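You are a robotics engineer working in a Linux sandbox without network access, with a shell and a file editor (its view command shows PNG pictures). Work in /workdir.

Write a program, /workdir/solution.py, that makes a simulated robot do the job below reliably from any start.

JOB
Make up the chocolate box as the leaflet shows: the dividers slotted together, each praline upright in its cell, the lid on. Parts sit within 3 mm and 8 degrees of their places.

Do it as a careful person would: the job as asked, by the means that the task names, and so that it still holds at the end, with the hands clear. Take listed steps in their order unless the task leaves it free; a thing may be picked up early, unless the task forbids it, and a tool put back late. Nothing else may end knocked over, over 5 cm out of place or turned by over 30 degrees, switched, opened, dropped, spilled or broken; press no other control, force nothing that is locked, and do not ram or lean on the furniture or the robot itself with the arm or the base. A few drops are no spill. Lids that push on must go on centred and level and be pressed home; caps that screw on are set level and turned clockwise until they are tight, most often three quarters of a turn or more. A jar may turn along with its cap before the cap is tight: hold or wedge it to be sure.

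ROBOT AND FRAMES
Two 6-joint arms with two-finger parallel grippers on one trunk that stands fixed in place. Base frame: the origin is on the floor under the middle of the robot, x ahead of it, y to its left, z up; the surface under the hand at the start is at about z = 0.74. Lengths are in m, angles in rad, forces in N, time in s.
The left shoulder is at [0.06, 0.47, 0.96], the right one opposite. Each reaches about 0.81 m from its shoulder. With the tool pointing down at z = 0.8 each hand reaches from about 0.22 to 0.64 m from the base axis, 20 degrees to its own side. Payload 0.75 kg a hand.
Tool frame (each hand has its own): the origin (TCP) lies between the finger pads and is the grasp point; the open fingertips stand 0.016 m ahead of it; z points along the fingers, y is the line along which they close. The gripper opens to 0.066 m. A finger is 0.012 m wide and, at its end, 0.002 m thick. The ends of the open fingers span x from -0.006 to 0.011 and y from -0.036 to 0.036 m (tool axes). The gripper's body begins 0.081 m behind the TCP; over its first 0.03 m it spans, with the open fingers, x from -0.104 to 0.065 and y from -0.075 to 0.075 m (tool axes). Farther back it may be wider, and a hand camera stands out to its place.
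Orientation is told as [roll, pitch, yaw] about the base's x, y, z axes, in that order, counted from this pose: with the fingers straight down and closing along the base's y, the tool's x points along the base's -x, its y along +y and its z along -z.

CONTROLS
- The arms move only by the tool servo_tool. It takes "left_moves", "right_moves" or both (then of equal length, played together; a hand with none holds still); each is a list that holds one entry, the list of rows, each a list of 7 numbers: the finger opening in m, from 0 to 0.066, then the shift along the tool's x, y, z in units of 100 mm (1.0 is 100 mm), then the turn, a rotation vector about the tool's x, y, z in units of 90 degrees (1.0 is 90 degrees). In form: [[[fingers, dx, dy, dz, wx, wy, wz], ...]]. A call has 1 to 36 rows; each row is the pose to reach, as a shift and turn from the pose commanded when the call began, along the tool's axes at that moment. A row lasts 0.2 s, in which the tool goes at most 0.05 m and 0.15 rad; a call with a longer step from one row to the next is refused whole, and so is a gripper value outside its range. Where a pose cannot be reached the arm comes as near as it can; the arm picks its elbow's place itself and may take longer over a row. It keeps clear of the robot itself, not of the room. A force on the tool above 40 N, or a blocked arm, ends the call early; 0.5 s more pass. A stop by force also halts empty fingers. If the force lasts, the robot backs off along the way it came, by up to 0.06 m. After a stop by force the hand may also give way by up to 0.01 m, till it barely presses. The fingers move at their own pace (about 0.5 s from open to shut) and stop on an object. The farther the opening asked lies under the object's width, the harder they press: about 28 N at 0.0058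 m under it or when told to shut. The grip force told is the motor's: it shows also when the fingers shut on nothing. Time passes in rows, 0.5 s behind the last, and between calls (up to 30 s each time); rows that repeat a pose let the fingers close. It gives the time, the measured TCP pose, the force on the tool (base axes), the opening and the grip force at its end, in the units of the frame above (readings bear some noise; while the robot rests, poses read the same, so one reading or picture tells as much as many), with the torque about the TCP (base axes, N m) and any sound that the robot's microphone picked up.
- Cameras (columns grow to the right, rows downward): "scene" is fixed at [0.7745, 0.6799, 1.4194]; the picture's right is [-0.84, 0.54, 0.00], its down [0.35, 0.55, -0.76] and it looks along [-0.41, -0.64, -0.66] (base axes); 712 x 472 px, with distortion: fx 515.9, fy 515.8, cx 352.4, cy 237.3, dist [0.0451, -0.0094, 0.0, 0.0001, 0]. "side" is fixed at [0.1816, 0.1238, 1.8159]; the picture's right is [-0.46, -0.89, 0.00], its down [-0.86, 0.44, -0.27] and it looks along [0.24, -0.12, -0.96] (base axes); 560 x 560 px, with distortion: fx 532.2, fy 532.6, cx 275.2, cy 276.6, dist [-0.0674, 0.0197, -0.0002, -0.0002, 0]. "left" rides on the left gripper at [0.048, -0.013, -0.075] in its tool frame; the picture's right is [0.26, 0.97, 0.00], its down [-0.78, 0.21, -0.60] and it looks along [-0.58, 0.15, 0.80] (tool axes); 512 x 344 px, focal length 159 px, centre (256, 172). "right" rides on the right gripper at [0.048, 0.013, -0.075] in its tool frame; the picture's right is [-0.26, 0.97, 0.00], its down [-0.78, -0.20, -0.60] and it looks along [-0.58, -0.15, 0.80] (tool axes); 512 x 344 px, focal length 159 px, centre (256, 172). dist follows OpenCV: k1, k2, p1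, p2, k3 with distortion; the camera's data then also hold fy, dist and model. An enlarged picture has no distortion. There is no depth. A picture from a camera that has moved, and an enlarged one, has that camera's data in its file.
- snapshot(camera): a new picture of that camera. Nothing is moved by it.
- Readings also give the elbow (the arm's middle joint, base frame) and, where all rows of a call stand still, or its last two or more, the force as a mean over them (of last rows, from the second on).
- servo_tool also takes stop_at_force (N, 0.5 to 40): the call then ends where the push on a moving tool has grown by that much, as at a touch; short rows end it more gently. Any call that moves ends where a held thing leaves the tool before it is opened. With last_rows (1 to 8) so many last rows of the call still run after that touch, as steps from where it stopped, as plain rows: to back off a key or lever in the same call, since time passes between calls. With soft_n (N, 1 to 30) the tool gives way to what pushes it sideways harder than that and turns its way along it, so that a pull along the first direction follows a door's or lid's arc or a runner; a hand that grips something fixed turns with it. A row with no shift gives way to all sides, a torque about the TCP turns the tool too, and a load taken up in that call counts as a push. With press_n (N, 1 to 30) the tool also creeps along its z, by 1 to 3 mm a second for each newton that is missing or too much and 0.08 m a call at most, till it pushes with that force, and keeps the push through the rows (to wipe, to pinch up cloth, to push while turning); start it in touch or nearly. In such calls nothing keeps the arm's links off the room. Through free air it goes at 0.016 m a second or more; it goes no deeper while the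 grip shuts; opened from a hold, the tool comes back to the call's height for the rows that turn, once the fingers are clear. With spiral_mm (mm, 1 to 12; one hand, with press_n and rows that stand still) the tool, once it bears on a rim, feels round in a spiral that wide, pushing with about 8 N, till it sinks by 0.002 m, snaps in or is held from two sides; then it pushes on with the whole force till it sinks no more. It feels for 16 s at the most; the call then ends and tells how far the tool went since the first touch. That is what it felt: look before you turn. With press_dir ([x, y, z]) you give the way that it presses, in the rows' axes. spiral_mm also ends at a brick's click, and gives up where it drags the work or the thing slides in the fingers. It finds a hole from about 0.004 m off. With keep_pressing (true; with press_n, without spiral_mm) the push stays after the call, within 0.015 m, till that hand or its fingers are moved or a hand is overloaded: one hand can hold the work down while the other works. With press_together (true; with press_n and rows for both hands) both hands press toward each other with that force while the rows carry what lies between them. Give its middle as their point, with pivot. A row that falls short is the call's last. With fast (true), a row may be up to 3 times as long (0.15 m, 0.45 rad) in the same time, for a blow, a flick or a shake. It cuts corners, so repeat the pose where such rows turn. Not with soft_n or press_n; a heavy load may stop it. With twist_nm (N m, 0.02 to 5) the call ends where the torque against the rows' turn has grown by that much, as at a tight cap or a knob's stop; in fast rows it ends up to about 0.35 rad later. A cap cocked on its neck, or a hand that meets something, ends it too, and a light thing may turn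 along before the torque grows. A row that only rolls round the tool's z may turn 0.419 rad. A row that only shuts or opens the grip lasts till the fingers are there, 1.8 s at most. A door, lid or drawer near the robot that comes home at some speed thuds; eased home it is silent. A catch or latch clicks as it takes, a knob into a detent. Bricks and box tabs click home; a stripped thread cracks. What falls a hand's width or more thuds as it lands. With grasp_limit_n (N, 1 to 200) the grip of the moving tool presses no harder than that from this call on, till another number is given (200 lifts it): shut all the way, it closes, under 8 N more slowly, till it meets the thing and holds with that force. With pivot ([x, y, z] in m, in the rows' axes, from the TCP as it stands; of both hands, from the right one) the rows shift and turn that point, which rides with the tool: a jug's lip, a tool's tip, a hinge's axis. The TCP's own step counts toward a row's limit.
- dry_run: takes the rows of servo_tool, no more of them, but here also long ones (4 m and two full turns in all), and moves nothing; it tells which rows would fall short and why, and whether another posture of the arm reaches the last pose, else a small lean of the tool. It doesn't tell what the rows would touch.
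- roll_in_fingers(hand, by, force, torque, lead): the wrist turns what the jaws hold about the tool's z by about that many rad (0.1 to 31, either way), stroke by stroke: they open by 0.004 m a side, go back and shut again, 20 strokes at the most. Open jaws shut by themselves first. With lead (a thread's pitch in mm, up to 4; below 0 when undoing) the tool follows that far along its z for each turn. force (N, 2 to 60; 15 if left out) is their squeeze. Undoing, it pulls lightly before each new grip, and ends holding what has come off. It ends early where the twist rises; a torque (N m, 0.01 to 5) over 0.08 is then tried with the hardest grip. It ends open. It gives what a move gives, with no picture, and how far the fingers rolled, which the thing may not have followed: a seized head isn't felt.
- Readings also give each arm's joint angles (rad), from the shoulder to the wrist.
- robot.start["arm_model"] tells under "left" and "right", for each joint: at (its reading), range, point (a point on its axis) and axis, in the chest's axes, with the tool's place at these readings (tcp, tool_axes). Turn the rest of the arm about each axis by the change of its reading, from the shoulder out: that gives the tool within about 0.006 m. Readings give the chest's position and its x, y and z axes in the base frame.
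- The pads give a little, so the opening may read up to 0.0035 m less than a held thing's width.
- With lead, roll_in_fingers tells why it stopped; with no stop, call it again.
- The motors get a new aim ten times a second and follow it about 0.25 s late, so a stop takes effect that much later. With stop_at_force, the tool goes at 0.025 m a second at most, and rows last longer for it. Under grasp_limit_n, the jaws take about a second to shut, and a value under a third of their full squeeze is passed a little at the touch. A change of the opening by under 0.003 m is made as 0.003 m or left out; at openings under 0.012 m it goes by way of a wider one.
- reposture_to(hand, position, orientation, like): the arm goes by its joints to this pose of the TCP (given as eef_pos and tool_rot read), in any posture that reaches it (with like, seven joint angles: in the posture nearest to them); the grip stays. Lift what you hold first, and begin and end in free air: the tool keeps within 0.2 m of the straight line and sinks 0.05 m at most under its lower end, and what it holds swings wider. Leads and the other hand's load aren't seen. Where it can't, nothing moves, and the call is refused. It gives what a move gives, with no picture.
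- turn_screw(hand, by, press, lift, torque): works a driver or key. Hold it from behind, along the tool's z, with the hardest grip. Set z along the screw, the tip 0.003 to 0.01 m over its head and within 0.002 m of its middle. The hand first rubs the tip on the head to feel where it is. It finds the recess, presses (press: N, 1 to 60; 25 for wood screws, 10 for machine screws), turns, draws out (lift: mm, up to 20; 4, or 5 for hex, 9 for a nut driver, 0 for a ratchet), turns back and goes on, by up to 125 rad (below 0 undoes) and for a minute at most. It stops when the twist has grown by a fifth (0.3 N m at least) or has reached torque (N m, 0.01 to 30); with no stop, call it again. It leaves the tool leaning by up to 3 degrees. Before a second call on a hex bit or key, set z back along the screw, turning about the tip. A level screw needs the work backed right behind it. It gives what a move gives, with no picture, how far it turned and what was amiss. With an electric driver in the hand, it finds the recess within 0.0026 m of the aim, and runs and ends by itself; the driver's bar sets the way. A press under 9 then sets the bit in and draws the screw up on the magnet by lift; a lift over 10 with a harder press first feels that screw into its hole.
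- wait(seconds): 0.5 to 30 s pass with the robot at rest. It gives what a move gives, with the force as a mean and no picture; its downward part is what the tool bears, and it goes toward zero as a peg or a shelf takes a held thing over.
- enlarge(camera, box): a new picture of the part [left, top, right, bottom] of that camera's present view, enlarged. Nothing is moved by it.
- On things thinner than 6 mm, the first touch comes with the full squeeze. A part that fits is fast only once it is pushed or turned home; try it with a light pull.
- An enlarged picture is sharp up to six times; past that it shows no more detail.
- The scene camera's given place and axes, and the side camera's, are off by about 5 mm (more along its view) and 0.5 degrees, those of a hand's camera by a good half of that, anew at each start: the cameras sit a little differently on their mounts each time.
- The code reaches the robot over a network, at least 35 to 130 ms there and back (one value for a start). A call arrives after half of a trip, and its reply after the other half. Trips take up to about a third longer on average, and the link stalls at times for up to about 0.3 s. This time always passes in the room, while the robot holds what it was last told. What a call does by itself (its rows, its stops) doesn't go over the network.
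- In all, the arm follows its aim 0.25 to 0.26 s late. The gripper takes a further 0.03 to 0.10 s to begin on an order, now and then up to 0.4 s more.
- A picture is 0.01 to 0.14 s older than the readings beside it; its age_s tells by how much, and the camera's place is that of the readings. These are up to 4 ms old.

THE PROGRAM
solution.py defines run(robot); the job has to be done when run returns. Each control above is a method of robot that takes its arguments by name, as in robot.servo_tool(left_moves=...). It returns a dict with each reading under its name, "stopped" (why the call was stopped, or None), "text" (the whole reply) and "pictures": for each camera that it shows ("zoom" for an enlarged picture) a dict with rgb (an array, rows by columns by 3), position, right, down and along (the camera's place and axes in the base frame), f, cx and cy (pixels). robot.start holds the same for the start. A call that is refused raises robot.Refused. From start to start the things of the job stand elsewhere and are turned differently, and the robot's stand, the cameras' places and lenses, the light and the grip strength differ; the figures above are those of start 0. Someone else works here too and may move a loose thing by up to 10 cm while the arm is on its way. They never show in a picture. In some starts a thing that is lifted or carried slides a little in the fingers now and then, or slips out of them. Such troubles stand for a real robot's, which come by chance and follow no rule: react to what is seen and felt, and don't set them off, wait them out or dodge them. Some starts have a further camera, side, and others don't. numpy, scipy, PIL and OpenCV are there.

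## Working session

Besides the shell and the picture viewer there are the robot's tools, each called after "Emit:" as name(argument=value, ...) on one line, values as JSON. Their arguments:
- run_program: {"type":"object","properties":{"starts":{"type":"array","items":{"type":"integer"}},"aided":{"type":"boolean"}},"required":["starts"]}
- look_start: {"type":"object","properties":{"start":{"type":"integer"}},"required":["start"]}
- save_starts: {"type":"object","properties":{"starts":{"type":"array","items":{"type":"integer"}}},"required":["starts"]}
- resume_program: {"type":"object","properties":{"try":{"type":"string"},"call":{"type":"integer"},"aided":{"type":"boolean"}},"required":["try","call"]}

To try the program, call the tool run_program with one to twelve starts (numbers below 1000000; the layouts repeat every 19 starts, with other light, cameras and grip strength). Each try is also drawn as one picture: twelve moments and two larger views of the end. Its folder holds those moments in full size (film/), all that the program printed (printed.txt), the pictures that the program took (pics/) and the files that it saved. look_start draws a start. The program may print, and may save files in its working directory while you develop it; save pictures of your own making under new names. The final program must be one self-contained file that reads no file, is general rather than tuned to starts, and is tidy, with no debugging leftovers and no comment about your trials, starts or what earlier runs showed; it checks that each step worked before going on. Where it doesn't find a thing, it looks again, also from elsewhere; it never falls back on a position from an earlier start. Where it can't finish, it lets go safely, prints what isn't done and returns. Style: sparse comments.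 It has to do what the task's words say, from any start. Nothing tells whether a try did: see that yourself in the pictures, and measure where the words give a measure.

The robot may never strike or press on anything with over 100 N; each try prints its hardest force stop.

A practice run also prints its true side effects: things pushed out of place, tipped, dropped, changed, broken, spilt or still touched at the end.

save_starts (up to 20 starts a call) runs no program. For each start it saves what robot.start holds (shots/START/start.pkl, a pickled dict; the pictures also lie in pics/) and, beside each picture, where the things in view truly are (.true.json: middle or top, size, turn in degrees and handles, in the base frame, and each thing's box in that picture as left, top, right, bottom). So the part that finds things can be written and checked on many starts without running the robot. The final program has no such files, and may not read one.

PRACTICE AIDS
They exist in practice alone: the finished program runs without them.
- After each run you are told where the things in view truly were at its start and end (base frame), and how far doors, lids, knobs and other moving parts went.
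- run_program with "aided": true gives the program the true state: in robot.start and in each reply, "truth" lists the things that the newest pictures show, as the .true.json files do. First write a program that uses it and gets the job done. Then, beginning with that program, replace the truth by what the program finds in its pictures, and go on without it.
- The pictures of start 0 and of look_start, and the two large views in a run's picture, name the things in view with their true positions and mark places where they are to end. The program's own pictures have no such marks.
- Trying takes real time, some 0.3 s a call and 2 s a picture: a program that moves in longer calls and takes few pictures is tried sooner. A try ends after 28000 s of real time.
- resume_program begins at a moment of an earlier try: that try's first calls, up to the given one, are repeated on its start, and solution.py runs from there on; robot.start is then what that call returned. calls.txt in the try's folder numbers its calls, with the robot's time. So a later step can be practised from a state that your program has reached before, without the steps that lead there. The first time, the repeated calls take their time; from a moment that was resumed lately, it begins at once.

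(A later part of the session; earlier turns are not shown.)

```bash
cd /workdir && cat src/80_pralines.py
```

```text
# ---------------------------------------------------------------- pralines

# As the leaflet shows it: the box's x runs to the right, and the far row comes first.
FILLING = [(colour, Pose([0.04 * k - 0.06, y, FLOOR + CUP_HEIGHT]))
           for y, row in ((0.02, (RED, GOLD, BLUE, WHITE)), (-0.02, (BLUE, WHITE, GOLD, RED)))
           for k, colour in enumerate(row)]
GENTLE = 4
PACKING_DEPTH, TURNING_DEPTH = -1 * MM, 4 * MM
YAWS = np.arange(0, 360, 7.5) * DEG
UPRIGHT, LYING = 14 * DEG, 55 * DEG
IN_FINGERS = (1.5 * MM, 1.5 * MM, 1.5 * MM, 0.06, 0.06, 1e-3)
IN_CELL = (4 * MM, 4 * MM, 0.3 * MM, 0.01, 0.01, 1e-3)


def around(centre, R, depth, aside=0):
    """Tool pose whose fingertips reach depth past the centre, and stand so far aside of it."""
    return Pose(centre - R @ (PAD - [aside, 0, depth]), R)


def beside_box(point):
    """How far a point (box axes) lies outside the box's walls."""
    return (np.abs(point[:2]) - [81.5 * MM, 41.5 * MM]).max()


def cell_clearance(place, points, spare=1):
    """How far the lowest of these points (box axes) stays above what surrounds a cell; spare widens the surroundings."""
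    inside = (np.abs(points[:, :2] - place.p[:2]) < (19 - spare * np.array([2.5, 1])) * MM).all(1)
    over_wall = (np.abs(points[:, :2]) > (np.array([79, 39]) - spare) * MM).any(1)
    return (points[:, 2] - np.where(over_wall, RIM, np.where(inside, FLOOR, FLOOR + DIVIDER_HEIGHT))).min()


class PralineWork:
    """Finds the pralines, stands fallen ones up and sets them in their cells."""

    def __init__(self, table):
        self.table, self.arm = table, table.right
        self.loose, self.held, self.errand, self.lost_at, self.delivered = [], None, None, None, False
        self.grips = 0

    def use(self, arm):
        self.arm = arm
        self.table.park(self.table.right if arm is self.table.left else self.table.left)
        return arm

    def choose_hand(self, point):
        """The right hand, unless the point is a stretch for it or close behind the box, and easier for the left one."""
        table = self.table
        ways = [(arm.chain.shoulder - point) * [1, 1, 0] for arm in table.arms]
        left_free, right_free = (beside_box(table.box.inv @ (point + 0.02 * way / norm(way))) > 4 * MM for way in ways)
        if left_free and not right_free and norm(ways[0]) < 0.62 and beside_box(table.box.inv @ point) > 0:
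            return self.use(table.left)
        return self.use(table.left if norm(ways[1]) > max(norm(ways[0]), 0.68) else table.right)

    # ------------------------------------------------------------ looking

    def examine(self, point):
        table, arm = self.table, self.choose_hand(point)
        table.chart()
        poses = [table.viewpoint(arm, point, 0.17, side, slant)
                 for side, slant in ((0, 0), (0.8, 0.4), (-0.8, 0.4), (0.4, 0.4), (-0.4, 0.4), (0, 0.5))]
        poses = [pose for pose in poses if pose and table.clearance(pose, WIDE) > 0.02]

        def worth(pair):
            a, b = ((pose @ arm.mount).p - point for pose in pair)
            hidden = sum(max(0, 1 - beside_box(table.box.inv @ (point + 0.016 * ray / ray[2])) / 0.012) for ray in (a, b))
            return min(norm(a / norm(a) - b / norm(b)), 0.6) - 1.5 * (norm(a) + norm(b)) - 0.5 * hidden

        arm.opening = WIDE
        poses = max(combinations(poses, 2), key=worth, default=poses)
        views = [table.zoom(arm, [point], 0.03) for pose in poses if table.visit(arm, pose)]
        if not views:
            log('no view of',point*1e3)  #DBG
            return None
        sweet = Praline(views, point)
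        if not sweet.real and 0 < len(self.lacking()) < 3:
            sweet = Praline(views, point, self.lacking(), others=[(BOX, table.box)])
        log('examine',[v.n for v in views],(point*1e3).round(),sweet.colour,sweet.pose.p*1e3,round(sweet.pose.tilt/DEG),round(sweet.quality,2),round(sweet.fit.share,2)); [keep(v,[(PRALINE[sweet.colour],sweet.pose)],[sweet.fit]) for v in views]  #DBG
        return sweet if sweet.real and abs(sweet.pose.p[2] - TABLE - 0.014) < 0.012 else None

    def note(self, sweet):
        if sweet and all(norm(sweet.pose.p - other.pose.p) > 0.015 for other in self.loose):
            self.loose.append(sweet)
        self.table.sweets = [each.pose.p for each in self.loose]

    def forget(self, sweet):
        self.loose = [each for each in self.loose if each is not sweet]
        self.note(None)

    def unfilled(self):
        return [(colour, place) for colour, place in FILLING if all(place is not at for _, at in self.table.packed)]

    def lacking(self):
        """The colours of the pralines that are neither packed nor known; one that lies cup up may be of any."""
        plain = Counter(sweet.colour for sweet in self.loose if sweet.pose.tilt < 110 * DEG)
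        lacking = Counter(colour for colour, _ in self.unfilled()) - plain
        return list(lacking) if lacking.total() + plain.total() > len(self.loose) else []

    def collect(self, points, tried):
        """Examines these places until all pralines are known; tells whether they are."""
        for point in points:
            known = [(sweet.pose.p, 0.018) for sweet in self.loose] + [(other, 0.01) for other in tried]
            if self.lacking() and all(norm((point - other)[:2]) > near for other, near in known):
                tried.append(point)
                self.note(self.examine(point))
        return not self.lacking()

    def search(self, near=None):
        table, tried = self.table, []
        near = np.r_[table.right.chain.shoulder[:2] + [0.38, 0.25] if near is None else near[:2], TABLE]
        arm = self.choose_hand(near)
        arm.opening, self.lost_at = WIDE, None
        for views in table.searches(arm, near):
            box = table.box_in(views)
            if box and not alike(box, table.box):
                table.box = box
            if self.collect(table.sweets_in(views), tried):
                return True
            self.use(arm)
        return False

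    def from_above(self, *angles):
        """Both hands' views of the box, the left one's with the first of these sides and rolls that it reaches."""
        table = self.table
        return table.overlook(lambda: [table.viewpoint(table.left, table.box.p + UP * RIM, 0.21, side, roll=roll, ahead=0.25)
                                       for side, roll in angles])

    def take_stock(self):
        if not self.collect(list(self.table.sweets), []):
            self.search()

    # ------------------------------------------------------------ taking

    def holds(self):
        return self.arm.opening == 0 and 0.018 < self.arm.gap < 0.031

    def close_on(self, pose, tool):
        arm = self.arm
        arm.opening = 0.038
        arm.line(tool + UP * 0.02, tool + UP * 0.012, step=0.008)
        arm.line(tool, step=0.006)
        arm.trim(tool, PAD, (1.2, 1.2, 0.9), 12)
        self.held = Pose(arm.pose.inv @ pose.p * [1, 0, 1], arm.pose.R.T @ pose.R)
        arm.grip(0, grasp_limit_n=GENTLE)
        self.grips += 1
        log('  gripped',round(arm.gap*1e3,1),self.held.p*1e3,arm.reply[arm.side+'_grip_force'])  #DBG
        if not self.holds():
            arm.grip(0.038)
            arm.line(arm.pose + UP * 0.03)

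    def take(self, sweet, errand, *grip):
        """Lifts a praline off the table, with a grip as for around; errand is what is to be done with it."""
        table, arm, centre = self.table, self.arm, sweet.pose.p
        self.forget(sweet)
        arm.opening, self.lost_at, self.errand = 0.05, centre, errand
        table.travel(arm, around(centre, *grip) + UP * 0.035)
        view = table.zoom(arm, [centre], 0.028)
        seen = Praline([view], centre, [sweet.colour], [sweet.pose.R[:, 2]], 2 * MM, [(BOX, table.box)])
        log('take',sweet.colour,view.n,(seen.pose.p-centre)*1e3,round(seen.pose.tilt/DEG),round(seen.quality,2),round(seen.fit.share,2)); keep(view,[(PRALINE[sweet.colour],seen.pose)],[seen.fit])  #DBG
        if seen.real:
            ray = seen.pose.p - view.pose.p
            centre = seen.pose.p + ray * 0.75 * (centre - seen.pose.p)[2] / ray[2]
            self.close_on(Pose(centre, sweet.pose.R), around(centre, *grip))
        if self.holds():
            arm.line(arm.pose + UP * 0.012, arm.pose + UP * 0.045, step=0.012)

    def can_work(self, tool):
        return self.table.clearance(tool, 0.04) > 1.5 * MM and self.reaches(tool, 0.59)

    def reaches(self, tool, most):
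        return self.arm.can(tool, most) and self.arm.can(tool + UP * 0.045, most)

    def awkwardness(self, tool):
        twist = wrap(heading(tool.R[:, 1]) - np.pi / 2 - self.arm.bearing(tool.p))
        return (max(self.arm.stretch(tool) - 0.55, 0) / 0.025) ** 2 + 0.3 * twist ** 2

    # ------------------------------------------------------------ standing up

    def stand_up(self, sweet, stuck=()):
        """Takes a praline to a free spot, as near to upright as one turn of the wrist allows."""
        axis, options = sweet.pose.R[:, 2], []
        self.choose_hand(sweet.pose.p)
        for yaw in YAWS:
            for lean in np.r_[-40:30:10, 30:56:5] * DEG:
                R = pointing_down(yaw, lean)
                cost = 6 * (R[:, 1] @ axis) ** 2 + self.awkwardness(around(sweet.pose.p, R, TURNING_DEPTH)) + lean ** 2
                for end in np.arange(-40, 46, 5) * DEG:
                    left = np.arccos(np.clip((pointing_down(yaw, end) @ R.T @ axis)[2], -1, 1))
                    options.append((cost + 8 * left + end ** 2, yaw, lean, end))
        self.table.chart(sweet.pose.p)
        can_take = cache(lambda yaw, lean: self.can_work(around(sweet.pose.p, pointing_down(yaw, lean), TURNING_DEPTH)))
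        spot = cache(self.free_spot)
        for _, yaw, lean, end in sorted(options):
            if can_take(yaw, lean) and spot(end):
                log('stand_up',round(sweet.pose.tilt/DEG),(np.array([yaw,lean,end])/DEG).round(),spot(end)[0]*1e3)  #DBG
                errand = partial(self.set_down, sweet.colour, *spot(end))
                return self.take(sweet, errand, pointing_down(yaw, lean), TURNING_DEPTH)
        return self.pick_out(sweet, [*stuck, sweet])

    def pick_out(self, sweet, stuck):
        """Takes a hemmed-in praline to a free spot by any grip of either hand, or else moves what is in the way."""
        table, options = self.table, []
        for self.arm, yaw, lean, roll in product(table.arms, YAWS, np.arange(-4, 5) * 10 * DEG, np.arange(-2, 3) * 10 * DEG):
            R = pointing_down(yaw, lean) @ turn([roll, 0, 0])
            cost = self.awkwardness(around(sweet.pose.p, R, 0)) + lean ** 2 + 20 * roll ** 2
            options += [(cost + abs(aside) / 4, self.arm, (R, 2 * MM, aside * MM)) for aside in (0, -4, 4)]
        for _, self.arm, grip in sorted(options, key=lambda option: option[0]):
            if self.can_work(around(sweet.pose.p, *grip)):
                log('PICK_OUT',self.arm.side,sweet.colour,table.box.inv@sweet.pose.p*1e3,round(sweet.pose.tilt/DEG),(np.arcsin(grip[0][2,:2])/DEG).round(),grip[2]*1e3)  #DBG
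                self.use(self.arm)
                return self.take(sweet, partial(self.set_down, sweet.colour, *self.free_spot(0)), *grip)
        neighbour = self.in_the_way(sweet, stuck)
        if neighbour:
            return self.stand_up(neighbour, stuck)
        if alike(table.box, table.work_spot()):
            raise Trouble("a praline is out of reach")
        log('MAKE_ROOM')  #DBG
        return table.set_out()

    def in_the_way(self, sweet, stuck):
        """The praline, if any, that lies right beside this one or where the leaning hand has to be."""
        hand = sweet.pose.p - about_z(self.choose_hand(sweet.pose.p).bearing(sweet.pose.p)) @ [0.08, 0, 0]
        distances = {each: min(norm(each.pose.p - hand), 2 * norm(each.pose.p - sweet.pose.p))
                     for each in self.loose if each not in stuck}
        log('IN_THE_WAY',self.table.box.inv@sweet.pose.p*1e3,list(distances.values()))  #DBG
        return min(distances, key=distances.get) if min(distances.values(), default=1) < 0.1 else None

    def free_spot(self, lean):
        """A point on open ground, and tool axes with this lean that reach it."""
        for point in self.table.open_ground(self.arm):
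            tools = [around(point + UP * 0.014, pointing_down(yaw, lean), TURNING_DEPTH) for yaw in YAWS[::2]]
            for tool in sorted(tools, key=self.awkwardness)[:12]:
                if self.can_work(tool):
                    return point, tool.R
        return None

    def set_down(self, colour, point, R):
        arm = self.arm
        lower = -corners(PRALINE[colour], Pose(R=R @ self.held.R))[:, 2].min()
        tool = Pose(point + UP * (lower + 2 * MM) - R @ self.held.p, R)
        arm.carry(tool + UP * 0.05)
        arm.line(tool, step=0.008)
        arm.trim(tool, PAD, (9, 9, 1.5), 4)
        arm.grip(0.04)
        arm.line(arm.pose + UP * 0.04)
        sweet = self.examine(point + UP * CUP_HEIGHT)
        if sweet and sweet.pose.tilt < 30 * DEG:
            sweet.pose = Pose(sweet.pose.p)
        self.note(sweet)
        self.lost_at, self.grips = None if sweet else point, 0

    # ------------------------------------------------------------ packing

    def lowering(self, place, tool, gap=0.025):
        """The tool raised till its slightly opened fingers clear the cell, and by how much; leaning, it wanders more."""
        spare = 0.5 * MM + 4 * MM * norm(tool.R[:2, 2])
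        rise = max(0, spare - cell_clearance(place, (self.table.box.inv @ tool) @ finger_points(max(gap, 0.025) + 0.0035)))
        return tool + UP * rise, rise

    def plan(self, sweet, place):
        """Cost and tool axes for taking and for setting down, with the same lean."""
        table, options = self.table, []
        table.chart(sweet.pose.p)
        for lean in np.arange(0, 41, 5) * DEG:
            ends = [self.lowering(place, around(table.box @ place.p, pointing_down(yaw, lean), PACKING_DEPTH))
                    for yaw in table.box.yaw + YAWS[::2]]
            ends = [(self.awkwardness(tool) + fall / (4 * MM), tool) for tool, fall in ends]
            ends.sort(key=lambda each: each[0])
            starts = [around(sweet.pose.p, pointing_down(yaw, lean), PACKING_DEPTH) for yaw in YAWS[::2]]
            starts.sort(key=self.awkwardness)
            end = next((each for each in ends[:8] if self.reaches(each[1], 0.595)), None)
            start = next((tool for tool in starts[:14] if self.can_work(tool)), None)
            if start and end:
                options.append((end[0] + 0.5 * self.awkwardness(start) + 5 * lean ** 2, start.R, end[1].R))
        return min(options, key=lambda option: option[0], default=None)

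    def pack(self, colour, place):
        self.delivered, self.grips = False, 0
        for _ in range(40):
            try:
                if self.holds():
                    self.errand()
                elif self.lost_at is not None:
                    self.retrieve(colour, place)
                elif not self.delivered:
                    self.fetch(colour, place)
                elif self.settle(colour, place):
                    return self.table.packed.append((PRALINE[colour], place))
            except Stopped:
                self.lost_at = self.arm.pose.p
        raise Trouble("a praline could not be set in its cell")

    def fetch(self, colour, place):
        fitting = [sweet for sweet in self.loose if sweet.colour == colour and sweet.pose.tilt < UPRIGHT]
        tipped = [sweet for sweet in self.loose if sweet.pose.tilt >= UPRIGHT]
        if not fitting and tipped:
            return self.stand_up(min(tipped, key=lambda each: (each.colour != colour, each.pose.tilt)))
        if not fitting:
            self.loose = []
            if not self.search() and all(sweet.colour != colour for sweet in self.loose):
                raise Trouble("a praline is not found")
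            return None
        sweet = min(fitting, key=lambda each: norm(each.pose.p - self.table.right.chain.shoulder))
        sweet.pose = Pose(sweet.pose.p)
        self.choose_hand(sweet.pose.p)
        plan = self.plan(sweet, place)
        if plan is None or plan[0] > 12 and norm(sweet.pose.p - self.arm.chain.shoulder) > 0.65:
            return self.stand_up(sweet)
        log('PACK',colour,place.p*1e3,round(plan[0],1),[(np.array([heading(R[:,1])-np.pi/2-self.table.box.yaw,np.arccos(-R[2,2])])/DEG).round() for R in plan[1:]])  #DBG
        return self.take(sweet, partial(self.put, colour, place, plan[2]), plan[1], PACKING_DEPTH + min(self.grips, 3) * MM)

    def see_box(self, arm, things=()):
        table = self.table
        pose = table.track_box(table.zoom(arm, corners(BOX, table.box)), things)
        table.box = pose or table.box
        return pose is not None

    def put(self, colour, place, R):
        table, arm = self.table, self.arm
        arm.carry(Pose(table.box @ place.p + UP * 0.045 - R @ self.held.p, R))
        guess = along_axis(arm.pose @ self.held.p, arm.pose.R @ self.held.R[:, 2])
        if not self.see_box(arm, [(PRALINE[colour], guess)]):
            table.chart()
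            point = next(table.open_ground(arm))
            self.errand = partial(self.set_down, colour, point, pointing_down(arm.bearing(point), np.arccos(-R[2, 2])))
            self.errand()
            return table.bring_box(self.use(arm))
        view = table.zoom(arm, [guess.p], 0.016)
        fit = Fit.best([view], PRALINE[colour], [guess, guess + UP * -0.004], [CUP, colour], IN_FINGERS, (5, 2.5, 1.5, 1))
        log('  in hand',view.n,round(arm.gap*1e3,1),self.held.p*1e3,arm.pose.inv@fit.pose.p*1e3,round(fit.pose.tilt/DEG),round(fit.share,2)); keep(view,[(PRALINE[colour],fit.pose)],[fit])  #DBG
        if fit.share > 0.4:
            self.held.p = arm.pose.inv @ fit.pose.p * [1, 0.5, 1]
        return self.release(place, R)

    def release(self, place, R):
        table, arm = self.table, self.arm
        at = self.held.p - [0.4 * MM, 0, 0]
        tool, fall = self.lowering(place, Pose(table.box @ place.p + UP * 1.5 * MM - R @ at, R), arm.gap)
        self.delivered, self.lost_at = True, None
        for attempt in range(3):
            if attempt:
                arm.line(arm.pose + UP * 0.03, step=0.008)
                arm.anchor()
            goal = tool + UP * (0.5 + attempt) * MM
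            arm.line(goal + UP * 0.012, step=0.008)
            arm.trim(goal + UP * 0.012, at, (1, 1, 2), 6)
            arm.line(goal, step=0.004)
            if arm.trim(goal, at, (0.6, 0.6, 1), 12):
                break
        log('  release',round(fall*1e3+1.5,1),(table.box.inv@(arm.pose@at)-place.p)*1e3,arm.force)  #DBG
        arm.relax(arm.gap + 0.0032)
        log('  opened',round(arm.gap*1e3,1),(table.box.inv@(arm.pose@at)-place.p)*1e3)  #DBG
        arm.line(arm.pose + UP * 0.02, step=0.007)
        arm.opening = WIDE
        arm.line(arm.pose + UP * 0.03)

    def in_cell(self, views, colour, place):
        box = self.table.box
        others = [(BOX, box)] + [(shape, box @ at) for shape, at in self.table.packed if norm(at.p - place.p) > MM]
        return Fit(views, PRALINE[colour], box @ place, [CUP, colour], IN_CELL, (6, 3, 1.5, 1), others=others)

    def locate(self, colour, place):
        """Where the praline stands in its cell, or None."""
        table, arm = self.table, self.arm
        for side in (None, 0, 0.7, -0.7):
            if side is not None:
                arm.opening = WIDE
                table.visit(arm, table.viewpoint(arm, table.box @ place.p, 0.16, side))
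            if not self.see_box(arm):
                table.find_box(arm)
                continue
            view = table.zoom(arm, [table.box @ place.p], 0.02)
            fit = self.in_cell([view], colour, place)
            log('  LANDED',colour,view.n,(table.box.inv@fit.pose.p-place.p)*1e3,round(fit.share,2),fit.count,true_miss(table,colour,place)); keep(view,[(PRALINE[colour],fit.pose)],[fit])  #DBG
            if fit.share > 0.3:
                return fit.pose
        return None

    def settle(self, colour, place):
        """Tells whether the praline stands in its cell."""
        pose = self.locate(colour, place)
        self.delivered, self.lost_at = False, None if pose else self.table.box.p
        return pose is not None

    # ------------------------------------------------------------ after a slip

    def retrieve(self, colour, place):
        """Looks for a lost praline on the table, unless it was lost over its cell, and then in the box."""
        if not self.delivered and self.search(self.lost_at):
            return None
        for _ in range(8):
            sweet = self.stray()
            if not sweet or sweet.colour == colour and sweet.pose.tilt < LYING and norm(sweet.pose.p - place.p) < 0.011:
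                self.choose_hand(self.table.box.p)
                self.delivered, self.lost_at = self.delivered or self.locate(colour, place) is not None, None
                return None
            self.arm, self.delivered, self.lost_at = self.table.left, False, self.table.box.p
            with suppress(Stopped):
                self.fish_out(sweet)
            if self.holds():
                return self.table.park(self.table.right)
        raise Trouble("a praline could not be lifted out of the box")

    def stray(self):
        """A praline (box axes) that has fallen into a cell or onto the dividers, or None."""
        table, views = self.table, []
        table.station()
        for roll in (1.3, -1.3):
            views.append(self.from_above((0, roll), (0, roll / 2), (0, 0))[0])
            views[-1].pose = table.box.inv @ views[-1].pose
        points = [place.p for _, place in self.unfilled()]
        points += list(np.array(cuboid(range(-60, 61, 20), (-20, 0, 20), (35,))) * MM)
        found = [Praline(views, point, self.lacking() or DOMES, others=[(BOX, Pose())] + table.packed) for point in points]
        packed = [place.p for shape, place in table.packed if shape in PRALINE.values()]
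        found = [sweet for sweet in found if sweet.real and 0.01 < sweet.pose.p[2] < 0.042
                 and all(norm(sweet.pose.p - other) > 0.015 for other in packed)]
        log('STRAY',[v.n for v in views],[(s.colour,(s.pose.p*1e3).round().tolist(),round(s.pose.tilt/DEG),round(float(s.quality),2),round(s.fit.share,2)) for s in sorted(found,key=lambda s:-s.quality-s.fit.share)[:4]],true_stray(table,views,self.lacking()))  #DBG
        return max(found, key=lambda sweet: sweet.quality + sweet.fit.share, default=None)

    def fish_out(self, sweet):
        """Lifts a praline out of the box; where the fingers don't fit round it, it is only nudged to where they do."""
        table, arm = self.table, self.arm
        place = min((place for _, place in FILLING), key=lambda each: norm(each.p - sweet.pose.p))
        first = last = sweet.pose.p - UP * 2 * MM
        gap, yaws = 0.029, YAWS[::2]
        if sweet.pose.p[2] < 22 * MM:
            miss, to_wall = sweet.pose.p - place.p, np.sign(place.p) * (np.abs(place.p) > [0.04, 0, 1])
            across = min(np.eye(3)[:2], key=lambda axis: abs(axis @ miss) + 2 * MM * abs(axis @ to_wall))
            if abs(across @ miss) > 2.5 * MM and sweet.pose.tilt < LYING:
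                log('  FISH nudge',miss*across*1e3)  #DBG
                return self.nudge(sweet.colour, place, miss * across)
            first = place.p + miss * [1, 1, 0] + UP * 6 * MM
            last = first - (miss + to_wall * MM) * across - UP * 7 * MM
            gap, yaws = 0.0265, heading(across) + np.array([-90, 90]) * DEG

        def cost(R):
            tool = around(last, R, 0)
            rub = max(0, -cell_clearance(place, tool @ finger_points(gap), 0))
            return not self.reaches(table.box @ tool, 0.6), rub / MM + self.awkwardness(table.box @ tool)

        R = min(map(pointing_down, yaws), key=cost)
        table.chart()
        self.errand = partial(self.set_down, sweet.colour, *self.free_spot(0))
        arm.opening = gap
        table.travel(arm, table.box @ around(first, R, -0.03))
        if not self.see_box(arm):
            return None
        for point, tries in ((first + UP * 0.012, 12), (first, 3), (last, 2)):
            arm.line(table.box @ around(point, R, 0), step=0.003)
            arm.trim(table.box @ around(point, R, 0), PAD, (0.6, 0.6, 0.8), tries)
        log('  FISH',round(heading(-R[:,0])/DEG),round(gap*1e3,1),round(arm.gap*1e3,1),last*1e3,(table.box.inv@(arm.pose@PAD)-last)*1e3,arm.force)  #DBG
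        held = arm.pose.inv @ table.box @ sweet.pose
        self.held = Pose(held.p * [1, 0, 1], held.R)
        arm.grip(0, grasp_limit_n=GENTLE)
        log('    shut',round(arm.gap*1e3,1),table.box.inv@(arm.pose@PAD)*1e3)  #DBG
        if not self.holds():
            arm.relax(gap)
        return arm.line(arm.pose + UP * 0.02, arm.pose + UP * 0.05, step=0.007)

    # ------------------------------------------------------------ centring, with the left hand

    def off_centre(self, tolerance):
        """Colours, places and misses of the pralines that stand off the middle of their cells."""
        table = self.table
        views = self.from_above((0, 0), (0.4, 0), (-0.4, 0))
        fits = [(colour, place, self.in_cell(views, colour, place)) for colour, place in FILLING]
        misses = [(colour, place, (table.box.inv @ fit.pose.p - place.p) * [1, 1, 0])
                  for colour, place, fit in fits if fit.share > 0.25]
        for c,p,f in fits: log(' CELL',c,views[0].n,views[1].n,p.p[:2]*1e3,(table.box.inv@f.pose.p-p.p)*1e3,round(f.share,2),f.count,true_miss(table,c,p)); [keep(v,[(PRALINE[c],f.pose)],[f]) for v in views]  #DBG
        return [each for each in misses if norm(each[2]) > tolerance]

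    def nudge(self, colour, place, miss):
        """Takes the dome loosely between the fingertips, as low as the cell allows, and closes them over the middle."""
        table, arm = self.table, self.table.left
        radii, heights = np.array(DOMES[colour]).T * MM
        yaw = round(heading(miss) / (45 * DEG)) * 45 * DEG
        for height in np.arange(4 * MM, heights[-1] - 2 * MM, 0.3 * MM):
            gap = 2 * np.interp(height, heights, radii) + 2.6 * MM
            ways = [around(place.p + UP * height, pointing_down(yaw + side * 90 * DEG), 0) for side in (-1, 1)]
            points = np.vstack([(tool + shift) @ finger_points(gap) for tool in ways for shift in (0, 0.7 * miss)])
            if cell_clearance(place, points) > -MM:
                break
        homeward = arm.chain.shoulder - table.box.p
        tool = max(ways, key=lambda way: (arm.can(table.box @ way, 0.6), (table.box @ way).R[:, 0] @ homeward))
        arm.opening = gap
        table.travel(arm, table.box @ (tool + 0.7 * miss) + UP * 0.03)
        if not self.see_box(arm):
            return
        for shift, tries in ((0.7 * miss + UP * 0.012, 12), (0.7 * miss, 3), (0, 8)):
            arm.line(table.box @ (tool + shift), step=0.004)
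            arm.trim(table.box @ (tool + shift), PAD, (0.6, 0.6, 0.8), tries)
            log('  nudge at',(table.box.inv@(arm.pose@PAD)-place.p)*1e3,(arm.pose@PAD-table.box@(tool+shift)@PAD)*1e3,round(arm.gap*1e3,1),arm.force)  #DBG
        arm.relax(gap - 5 * MM, grasp_limit_n=GENTLE)
        grabbed=arm.gap,arm.reply['left_grip_force']  #DBG
        arm.relax(max(gap, arm.gap + 0.0032))
        log('  NUDGE',colour,place.p[:2]*1e3,miss*1e3,round(yaw/DEG),round(height*1e3,1),round(gap*1e3,1),round(grabbed[0]*1e3,1),grabbed[1],(table.box.inv@(arm.pose@PAD)-place.p)*1e3,round(arm.gap*1e3,1),arm.reply['left_grip_force'])  #DBG
        arm.line(arm.pose + UP * 0.015, arm.pose + UP * 0.04, step=0.007)
```

```bash
cd /workdir && python3 - <<'E'
import cv2,glob,numpy as np
fs=sorted(glob.glob('runs/060_start267/pics/*.png'))
print([f.split('/')[-1][:3] for f in fs[-60:]])
def mont(names,cols,w,out):
    ims=[]
    for n in names:
        f=glob.glob(f'runs/060_start267/pics/{n:03d}_*.png')[0]; im=cv2.imread(f); s=min(w/im.shape[1],w*.7/im.shape[0])
        im=cv2.resize(im,None,fx=s,fy=s,interpolation=cv2.INTER_CUBIC); c=np.zeros((int(w*.7)+1,w+1,3),np.uint8); c[:im.shape[0],:im.shape[1]]=im
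        cv2.putText(c,str(n),(5,20),0,.7,(0,255,0),2); ims.append(c)
    while len(ims)%cols: ims.append(ims[0]*0)
    cv2.imwrite(out,np.vstack([np.hstack(ims[i:i+cols]) for i in range(0,len(ims),cols)]))
mont([713,714,718,747,748,751,752,768,769],3,640,'v/a.png')
E
awk '$1>470 && $4!="servo_tool"' runs/060_start267/calls.txt | tr '\n' ';'
```

```text
['466', '478', '479', '482', '495', '496', '511', '512', '515', '523', '524', '532', '533', '537', '546', '547', '554', '555', '561', '562', '564', '565', '589', '590', '592', '593', '597', '598', '601', '620', '643', '657', '683', '703', '704', '706', '707', '709', '710', '713', '714', '718', '737', '738', '740', '741', '743', '744', '747', '748', '751', '752', '755', '757', '761', '768', '769', '771', '772', '782']
473 550.5 s enlarge;481 560.9 s enlarge;482 561.0 s enlarge;489 567.2 s enlarge;490 567.3 s enlarge;494 571.7 s enlarge;503 582.3 s enlarge;504 582.4 s enlarge;511 589.3 s enlarge;512 589.4 s enlarge;517 596.3 s enlarge;518 596.4 s enlarge;520 597.8 s enlarge;521 597.9 s enlarge;545 619.3 s enlarge;546 619.5 s enlarge;548 621.4 s enlarge;549 621.5 s enlarge;552 624.7 s enlarge;553 624.8 s enlarge;556 628.2 s enlarge;575 645.5 s enlarge;597 664.5 s enlarge;611 679.4 s enlarge;636 702.5 s enlarge;656 720.9 s enlarge;657 721.0 s enlarge;659 722.7 s enlarge;660 722.8 s enlarge;662 724.7 s enlarge;663 724.8 s enlarge;666 728.0 s enlarge;667 728.1 s enlarge;670 730.9 s enlarge;689 749.7 s enlarge;690 749.8 s enlarge;692 751.5 s enlarge;693 751.6 s enlarge;695 753.4 s enlarge;696 753.5 s enlarge;699 756.8 s enlarge;700 756.9 s enlarge;703 759.8 s enlarge;704 759.9 s enlarge;707 764.1 s snapshot;709 766.9 s enlarge;712 770.6 s enlarge;719 781.1 s enlarge;720 781.1 s enlarge;722 782.6 s enlarge;723 782.7 s enlarge;733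 796.4 s enlarge;
```

View /workdir/v/a.png

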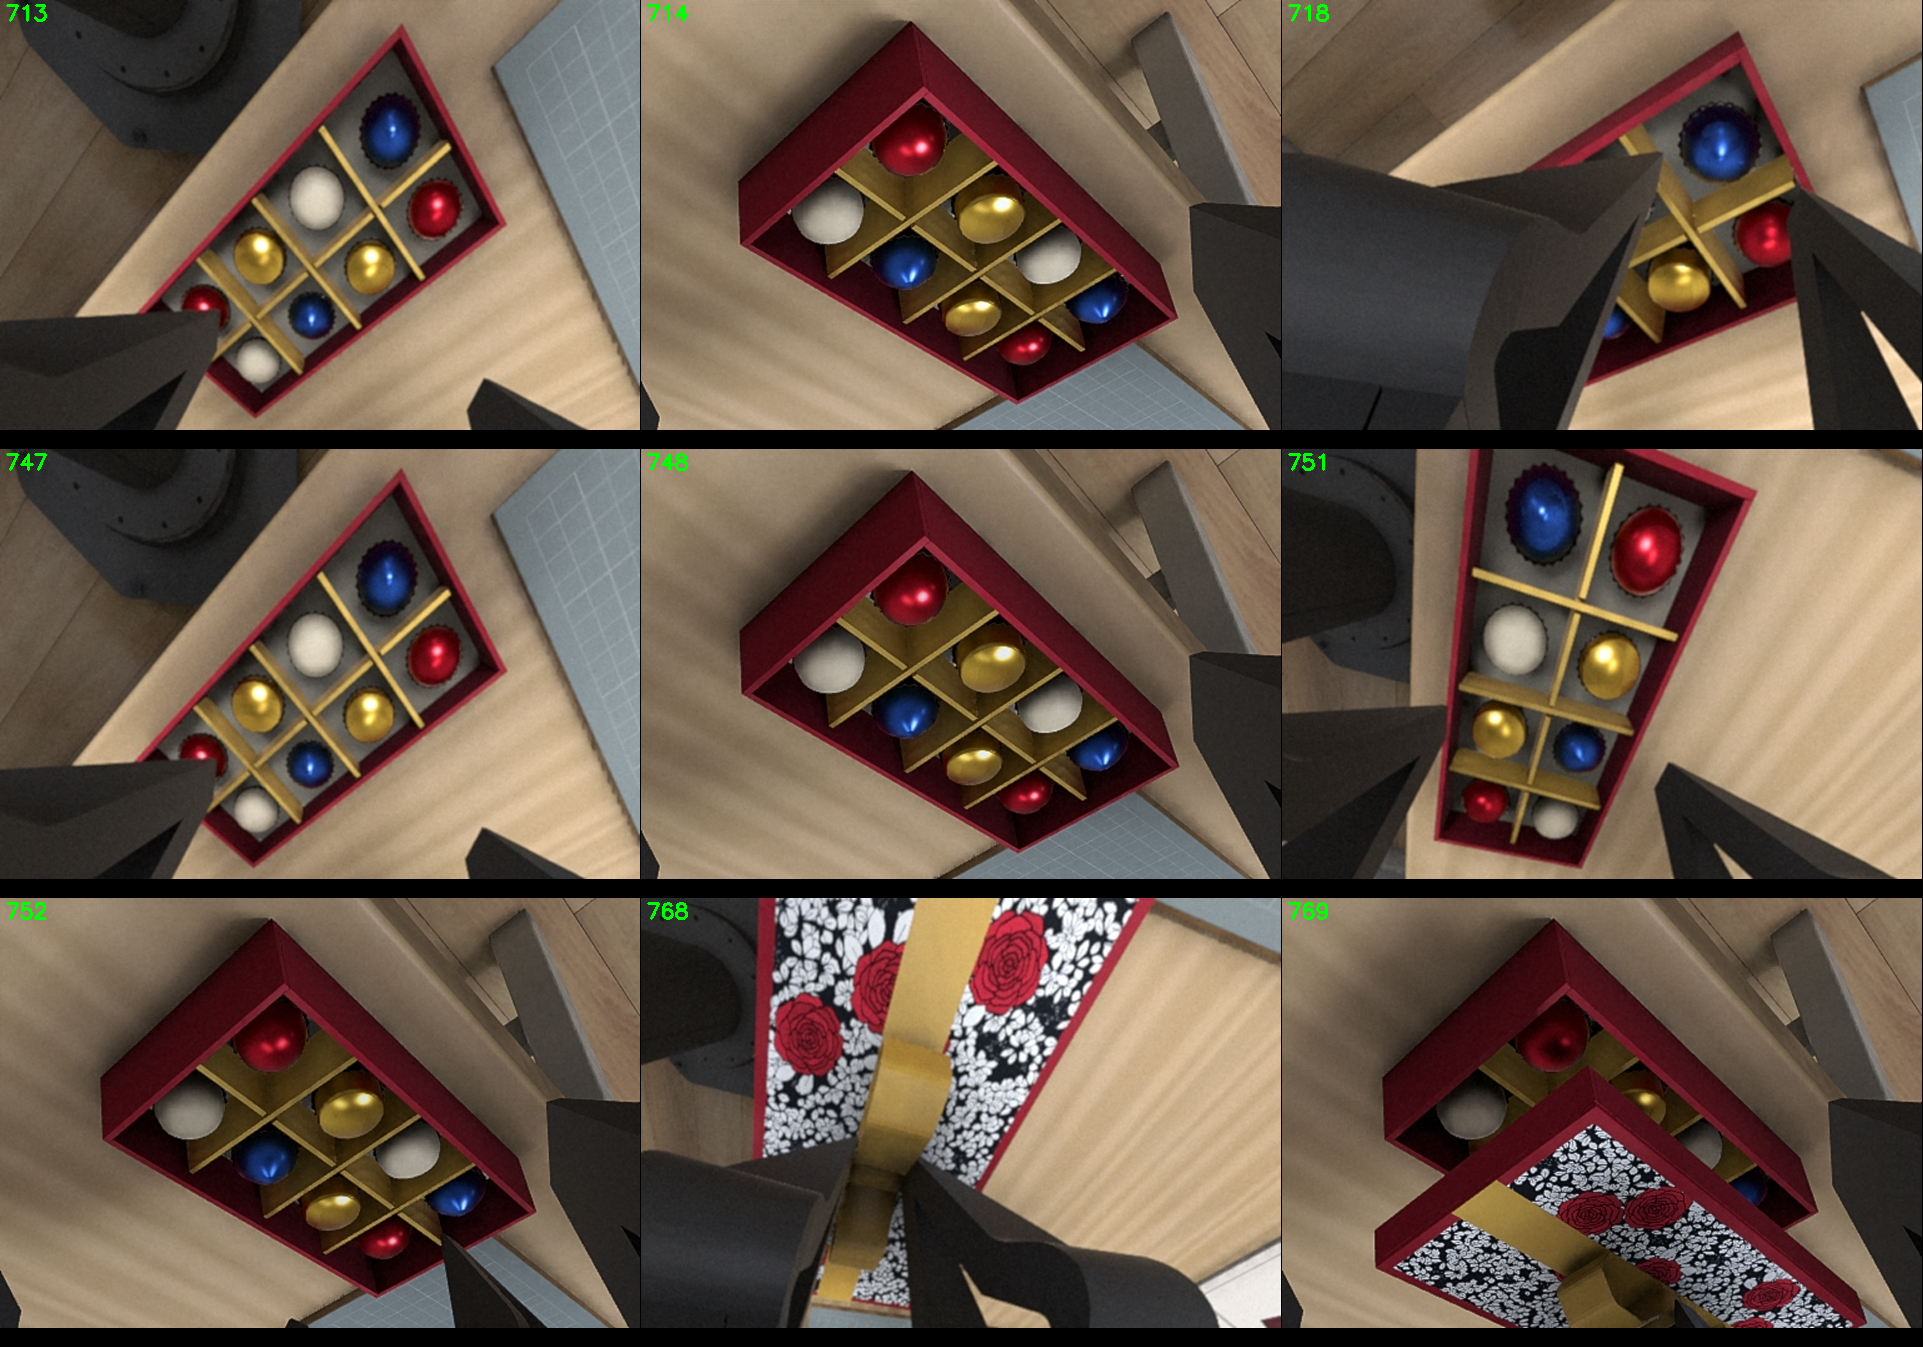

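```bash
cd /workdir && cat src/60_cell.py && sed -n 1,140p src/70_table.py
```

```text
# ---------------------------------------------------------------- the robot at its table

HIGH = 0.87
CALIBRATION_VIEWS = [(0, 0, 0, 0.27), (0.5, 0, 0.8, 0.2), (0.5, 0.25, -1.0, 0.28), (0, 0.1, -1.5, 0.25),
                     (-0.5, 0, -0.8, 0.2), (-0.5, 0.25, 1.0, 0.28), (0, 0.1, 1.5, 0.2), (0, 0.35, 0, 0.22)]
SURVEY_POINTS = [(0.3, 0.52), (0.5, 0.52), (0.54, 0.28), (0.4, 0.36), (0.26, 0.33), (0.27, 0.17), (0.34, 0.04), (0.52, 0.05)]


def lowest(pose):
    return min((pose @ hull)[:, 2].min() for hull in HAND_HULLS + finger_hulls(WIDE))


def corners(shape, pose):
    return pose @ np.vstack([part.corners for part in shape])


def level(pose, z):
    return flat(*pose.p[:2], z, pose.yaw)


def turned_like(pose, model):
    """The one of a symmetric thing's two poses that lies nearer to the model's."""
    return pose if pose.R[:, 0] @ model.R[:, 0] >= 0 else pose @ flat(0, 0, 0, np.pi)


class Cell:
    def __init__(self, robot):
        self.robot = robot
        self.left, self.right = self.arms = [Arm(robot, side) for side in ("left", "right")]
        self.fixed_cameras = [name for name in ("scene", "side") if name in robot.start["pictures"]]
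        self.box = None

    def view_of(self, picture, arm=None):
        view = View(picture)
        if arm:
            view.rgb *= arm.balance
            view.q = arm.chain.joints(view.pose @ arm.given_mount.inv, arm.q)
            view.q = arm.q if view.q is None else view.q
            view.pose = arm.chain.pose(view.q + arm.offsets) @ arm.mount
        self.mask(view, arm)
        PICS.append(dict(picture,rgb=cv2.imencode('.png',picture['rgb'],[16,6])[1],pose=(view.pose.p,view.pose.R),hidden=cv2.imencode('.png',view.hidden)[1],tag=(getattr(self,'tag',''),arm and arm.side),arms=[(a.pose.p,a.pose.R,a.gap) for a in self.arms])); view.n=len(PICS)-1  #DBG
        return view

    def mask(self, view, arm):
        view.hidden[:] = 0
        for each in self.arms:
            hulls = [view.pose @ arm.mount.inv @ hull for hull in finger_hulls(arm.gap)] if each is arm else each.hulls()
            for hull in hulls:
                if view.depth(hull).min() > (-1 if each is arm else 0):
                    view.paint(view.hidden, hull)

    def look(self, arm):
        return self.view_of(self.robot.snapshot(camera=arm.side)["pictures"][arm.side], arm)

    def look_fixed(self):
        return [self.view_of(self.robot.snapshot(camera=name)["pictures"][name]) for name in self.fixed_cameras]

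    def zoom(self, arm, points, margin=8 * MM):
        lens = arm.lens
        lens.pose = arm.camera
        depth = np.maximum(lens.depth(points), 0.04)[:, None]
        pixels, spare = lens.project(points), margin * lens.f / depth
        low, high = np.clip((pixels - spare).min(0), 0, lens.size), np.clip((pixels + spare).max(0), 0, lens.size)
        half = lens.size / 2 * np.clip(((high - low) / lens.size).max(), 1 / 6, 1)
        middle = np.clip((low + high) / 2, half, lens.size - half)
        box = [int(round(v)) for v in (*(middle - half), *(middle + half))]
        return self.view_of(self.robot.enlarge(camera=arm.side, box=box)["pictures"]["zoom"], arm)

    def viewpoint(self, arm, target, distance, side=0.0, slant=0.0, roll=0.0, ahead=0.15):
        """A pose from which the hand's camera sees the target; more slanted and farther off as the reach demands."""
        for far in distance * np.array([1, 1.25, 1.55, 1.9]):
            spot, poses = arm.mount.p + far * np.array([-np.sin(ahead), 0, np.cos(ahead)]), []
            for lean in np.arange(0, 1.2, 0.05):
                R = about_z(arm.bearing(target) + side) @ turn([0, -lean, 0]) @ pointing_down(roll)
                pose = Pose(target - R @ spot, R)
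                if len(poses) <= round(slant / 0.05) and lowest(pose) > TABLE + 0.065 and arm.can(pose, 0.57):
                    poses.append(pose)
            if poses:
                return poses[-1]
        return None

    def travel(self, arm, goal, **options):
        """Up, across and down, clear of everything on the table."""
        reach = 0.015 if min(lowest(goal), lowest(arm.pose)) < TABLE + 0.055 else 0.1
        if norm((goal.p - arm.pose.p)[:2]) < reach and norm(turn_of(goal.R @ arm.pose.R.T)) < 0.15:
            return arm.line(goal, **options)
        self.rise(arm)
        arm.swing(goal + UP * max(0, HIGH - 0.05 - lowest(goal)))
        if lowest(goal) < HIGH - 0.05:
            arm.line(goal, **options)

    def visit(self, arm, pose):
        """Goes to a viewpoint, if there is one; tells whether the hand got there."""
        try:
            return pose is not None and not self.travel(arm, pose)
        except Stopped:
            return False

    def rise(self, arm):
        missing = HIGH - 0.05 - lowest(arm.pose)
        if missing > 5 * MM:
            arm.line(arm.pose + UP * missing)

    def park(self, arm):
        pose = Pose(arm.chain.shoulder + [0.25, 0, 0.02], pointing_down(0))
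        if norm(pose.p - arm.pose.p) > 0.03:
            self.travel(arm, pose)

    def calibrate(self):
        """Finds the box, and from several views of it the joints' offsets and the cameras' mounts."""
        for arm in self.arms:
            self.park(arm)
        candidates = box_candidates(self.look_fixed())
        for _ in range(7):
            for arm in self.arms:
                arm.offsets, arm.mount = np.zeros(6), arm.given_mount
            candidates = candidates or box_candidates(self.survey())
            if candidates:
                self.box, sightings = candidates.pop(0), []
                # The last round shows that the box has not been moved meanwhile.
                rounds = (self.left, 8, 5), (self.right, 8, 5), (self.left, 2, 1)
                if all(self.calibrate_arm(arm, sightings, views) >= needed for arm, views, needed in rounds):
                    return
                candidates = box_candidates(self.look_fixed()) if len(sightings) > 2 else candidates
        raise Trouble("the box is not found")

    def calibrate_arm(self, arm, sightings, count):
        """Adds sightings of the box; tells how many of them agree with the rest."""
        tips, before, misfit = [], len(sightings), np.zeros(0)
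        for number, (side, slant, roll, distance) in enumerate(CALIBRATION_VIEWS[:count]):
            if not self.visit(arm, self.viewpoint(arm, self.box.p + UP * RIM / 2, distance, side, slant, roll)):
                continue
            if count > 2 and len(tips) < 3:
                tips.append(self.zoom(arm, corners(fingertips(arm.gap), arm.pose + arm.pose.R[:, 2] * 0.008), 0))
                self.find_fingertips(arm, tips)
            view = self.look(arm)
            guesses = [self.box] if len(sightings) > before else box_candidates([view])
            fits = [Fit([view], BOX, turned_like(guess, self.box), [RED], FREE, (20, 12, 6, 3), 4 * MM)
                    for guess in guesses if norm(guess.p - self.box.p) < 0.13]
            fit = max(fits, key=lambda f: f.share, default=None)
            log('cal',arm.side,number,view.n,fit and (fit.pose,round(fit.share,2)))  #DBG
            if fit and fit.share > 0.5:
                view = self.zoom(arm, corners(BOX, fit.pose))
                fit = Fit([view], BOX, fit.pose, [RED], FREE, (4, 2, 1))
                log('   ',view.n,fit.pose,round(fit.share,2),fit.count)  #DBG
                if fit.share > 0.7 and fit.count > 150:
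                    spread = np.linalg.inv(fit.info + 1e-3 * np.eye(6)) + np.diag([0.4 * MM] * 3 + [0.08 * DEG] * 3) ** 2
                    sightings.append((arm, view.q, view.pose.inv @ fit.pose, np.linalg.cholesky(np.linalg.inv(spread)).T))
                    misfit = self.adjust(sightings)
                    log('    misfit',misfit.round(1))  #DBG
            if number >= 2 and len(sightings) == before or (misfit > 8).any():
                break
        self.park(arm)
        return 0 if (misfit > 8).any() else (misfit[before:] < 3).sum()

    def find_fingertips(self, arm, views):
        tip = np.array(cuboid((-14, 18), (-8, 12), (3, 24))) * MM + [0, arm.gap / 2, 0]
        for view in views:
            view.pose = arm.given_mount
            view.hidden[:] = 1
            for s in (-1, 1):
                view.paint(view.hidden, tip * [1, s, 1], 0)
        fit = Fit(views, fingertips(arm.gap), Pose(), [DARK], [4 * MM] * 3 + [1e-4] * 3, (5, 3, 1.5, 1), 0.7 * MM)
        log('tips',fit.pose,round(fit.share,2))  #DBG
        arm.mount_guess = (fit.pose.inv @ arm.given_mount, 0.4 * MM) if fit.share > 0.6 else (arm.given_mount, 3 * MM)

    def adjust(self, sightings):
        arms = [arm for arm in self.arms if any(s[0] is arm for s in sightings)]
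        scale = np.concatenate([[3 * DEG] * 6 + [arm.mount_guess[1]] * 3 + [0.3 * DEG] * 3 for arm in arms]
                               + [[0.1, 0.1, 0.5]])
        guess = self.box

        def misses(x):
            values = x * scale
            for arm, own in zip(arms, values[:-3].reshape(-1, 12)):
                arm.offsets, arm.mount = own[:6], moved(own[6:]) @ arm.mount_guess[0]
            self.box = flat(*(guess.p[:2] + values[-3:-1]), TABLE, guess.yaw + values[-1])
            return np.concatenate([weight @ ((arm.chain.pose(q + arm.offsets) @ arm.mount @ seen).inv @ self.box).vector
                                   for arm, q, seen, weight in sightings] + [x])

        x = least_squares(misses, np.zeros(len(scale)), loss="soft_l1", f_scale=2, diff_step=None, ftol=1e-4).x
        return np.sqrt((misses(x)[:-len(x)].reshape(-1, 6) ** 2).mean(1))

    def survey(self, arms=None):
        views = []
        for arm in arms or self.arms:
            for x, y in SURVEY_POINTS:
                if self.visit(arm, self.viewpoint(arm, np.array([x, y * arm.outward, TABLE]), 0.3)):
                    views.append(self.look(arm))
            self.park(arm)
        return views


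# ---------------------------------------------------------------- what stands where; the box

TIP = 16 * MM
PAD = np.array([2.5 * MM, 0, TIP])
RESTING = (0.02, 0.02, 6 * MM, 5 * DEG, 5 * DEG, 0.2)
LEVEL = (0.02, 0.02, 0.7 * MM, 0.3 * DEG, 0.3 * DEG, 0.2)


def pinch(x, y, z, yaw, lean=0.0):
    """Tool pose with the fingertips at this point."""
    return Pose([x, y, z], pointing_down(yaw, lean)) @ Pose([0, 0, -TIP])


def alike(a, b):
    """Whether two poses of the box are much the same, whichever way round it is."""
    change = (b.inv @ turned_like(a, b)).vector
    return norm(change[:3]) < 0.012 and norm(change[3:]) < 6 * DEG


def both_ways(pose):
    return [pose, pose @ flat(0, 0, 0, np.pi)]


def hand_coloured(rgb):
    dark = ((rgb.max(-1) < 90) & (likeness(rgb, RED) < 0.5)).astype(np.uint8)
    return cv2.dilate(cv2.morphologyEx(dark, cv2.MORPH_OPEN, np.ones((3, 3))), np.ones((7, 7)))


class Table(Cell):
    def __init__(self, robot):
        super().__init__(robot)
        self.lid, self.dividers, self.sweets, self.packed = None, {LONG: [], SHORT: []}, [], []
        self.holders, self.relief, self.spot = [], None, None

    # ------------------------------------------------------------ finding

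    def searches(self, arm, near):
        """Sets of pictures of a growing area."""
        views = []
        for side, slant in ((0, 0), (0.6, 0.3), (-0.6, 0.3)):
            if self.visit(arm, self.viewpoint(arm, near, 0.3, side, slant)):
                views.append(self.look(arm))
                yield views
        for each in self.arms:
            self.park(each)
        yield self.survey()

    def close_up(self, arm, shape, guess, stuffs, sigma, reach=(6, 3, 1.5, 1), others=()):
        view = self.zoom(arm, corners(shape, guess))
        fit = Fit([view], shape, guess, stuffs, sigma, reach, others=others)
        log('close',arm.side,view.n,fit.pose,round(fit.share,2),fit.count); keep(view,[(shape,fit.pose)],[fit])  #DBG
        return fit

    def clear_ground(self, *spared):
        things = [(self.box, 163, 83), (self.lid, 168, 88)]
        things += [(pose, kind.length, 20) for kind, poses in self.dividers.items() for pose in poses]
        clear = (self.front > 0) & (GRID[..., 0] < 0.72) & ~self.leaflet
        for pose, length, width in things:
            if pose is not None and not any(pose is other for other in spared):
                clear &= ~footprint(pose, length + 20, width + 24)
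        return clear

    def chart(self, spared=None):
        """Notes how high things stand on the table, but for the praline at spared."""
        heights = np.where(self.mats, BOARD, TABLE) + np.minimum(np.cumsum(self.leaflet, 0) * CELL * 2.2, 0.2)
        heights[~self.clear_ground(self.box) & (self.front > 0) & (GRID[..., 0] < 0.72) & ~self.leaflet] = BOARD + 0.04
        for pose in self.holders:
            heights[footprint(pose, 110, 36) & self.mats] = BOARD + 0.04
        heights[footprint(self.box, 169, 89)] = TABLE + RIM
        for point in self.sweets:
            if spared is None or norm(point - spared) > 0.012:
                heights[np.linalg.norm(GRID - point[:2], axis=-1) < 0.016] = point[2] + 0.013
        self.relief = heights.astype(np.float32)

    def clearance(self, tool, gap):
        points = tool @ np.vstack([finger_points(gap), HAND_POINTS])
        at = np.clip(np.round((points[:, :2] - GRID[0, 0]) / CELL).astype(int), 0, np.array(GRID.shape[:2]) - 1)
        return (points[:, 2] - self.relief[at[:, 0], at[:, 1]]).min()

    def open_ground(self, arm):
        """Points between the shoulders on level ground with room round them, the handiest first."""
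        ground = self.relief
        uneven = (cv2.morphologyEx(ground, cv2.MORPH_GRADIENT, np.ones((3, 3))) > 0) | (ground > BOARD + MM)
        uneven |= (self.front < 0.02) | (np.abs(GRID[..., 1]) > abs(arm.chain.shoulder[1]))
        room = cv2.distanceTransform((~uneven).astype(np.uint8), cv2.DIST_L2, 3) * CELL
        value = np.minimum(room, 0.07) - 2 * (np.linalg.norm(GRID - arm.chain.shoulder[:2], axis=-1) - 0.43) ** 2
        value -= 0.02 * np.abs(GRID[..., 1] - 0.25 * arm.outward) + (room < 0.02)
        for _ in range(6):
            at = np.unravel_index(value.argmax(), value.shape)
            value[np.linalg.norm(GRID - GRID[at], axis=-1) < 0.05] = -9
            yield np.r_[GRID[at], ground[at]]

    def let_go(self, arm):
        """Sets down what the hand still holds, and parks it."""
        if arm.opening == 0 and arm.gap > 0.3 * MM:
            self.chart()
            point = next(self.open_ground(arm))
            self.travel(arm, pinch(*point + UP * 0.017, arm.bearing(point)))
            arm.grip(0.04)
        self.rise(arm)
        arm.opening = WIDE
        self.park(arm)

    def box_in(self, views):
        for guess in [self.box] + box_candidates(views, bool(self.packed)):
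            fit = Fit(views, BOX, turned_like(guess, self.box), [RED], FREE, (8, 4, 2), 4 * MM, self.contents(guess))
            if fit.share > 0.55 and not (self.lid and norm(fit.pose.p - self.lid.p) < 0.06):
                return level(fit.pose, fit.pose.p[2])
        return None

    def find_box(self, arm):
        for views in self.searches(arm, self.box.p):
            guess = self.box_in(views)
            if guess:
                self.box = guess
                self.visit(arm, self.viewpoint(arm, guess.p + UP * RIM / 2, 0.22))
                fit = self.close_up(arm, BOX, guess, [RED], FREE, others=self.contents(guess))
                if fit.share > 0.7:
                    self.box = fit.pose
                    return
        raise Trouble("the box is not found")

    def sweets_in(self, views):
        views = [copy(view) for view in views]
        for view in views:
            view.hidden = view.hidden.copy()
            for shape, pose in ((BOX, self.box), (LID, self.lid)):
                if pose and view.depth(corners(shape, pose)).min() > 0:
                    view.paint(view.hidden, corners(shape, pose))
        return praline_candidates(views, self.clear_ground())

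    def contents(self, box):
        return [(shape, box @ place) for shape, place in self.packed]

    def lid_in(self, views):
        guesses = [guess + UP * rise for guess in lid_candidates(views)
                   for rise in ((0,) if norm(guess.p - self.box.p) > 0.1 else (0, 0.012, 0.024))]
        return Fit.best(views, LID, guesses, [RED, GOLD], RESTING, (8, 5, 3, 2), 4 * MM).pose if guesses else None

    def find_dividers(self, views, kind):
```

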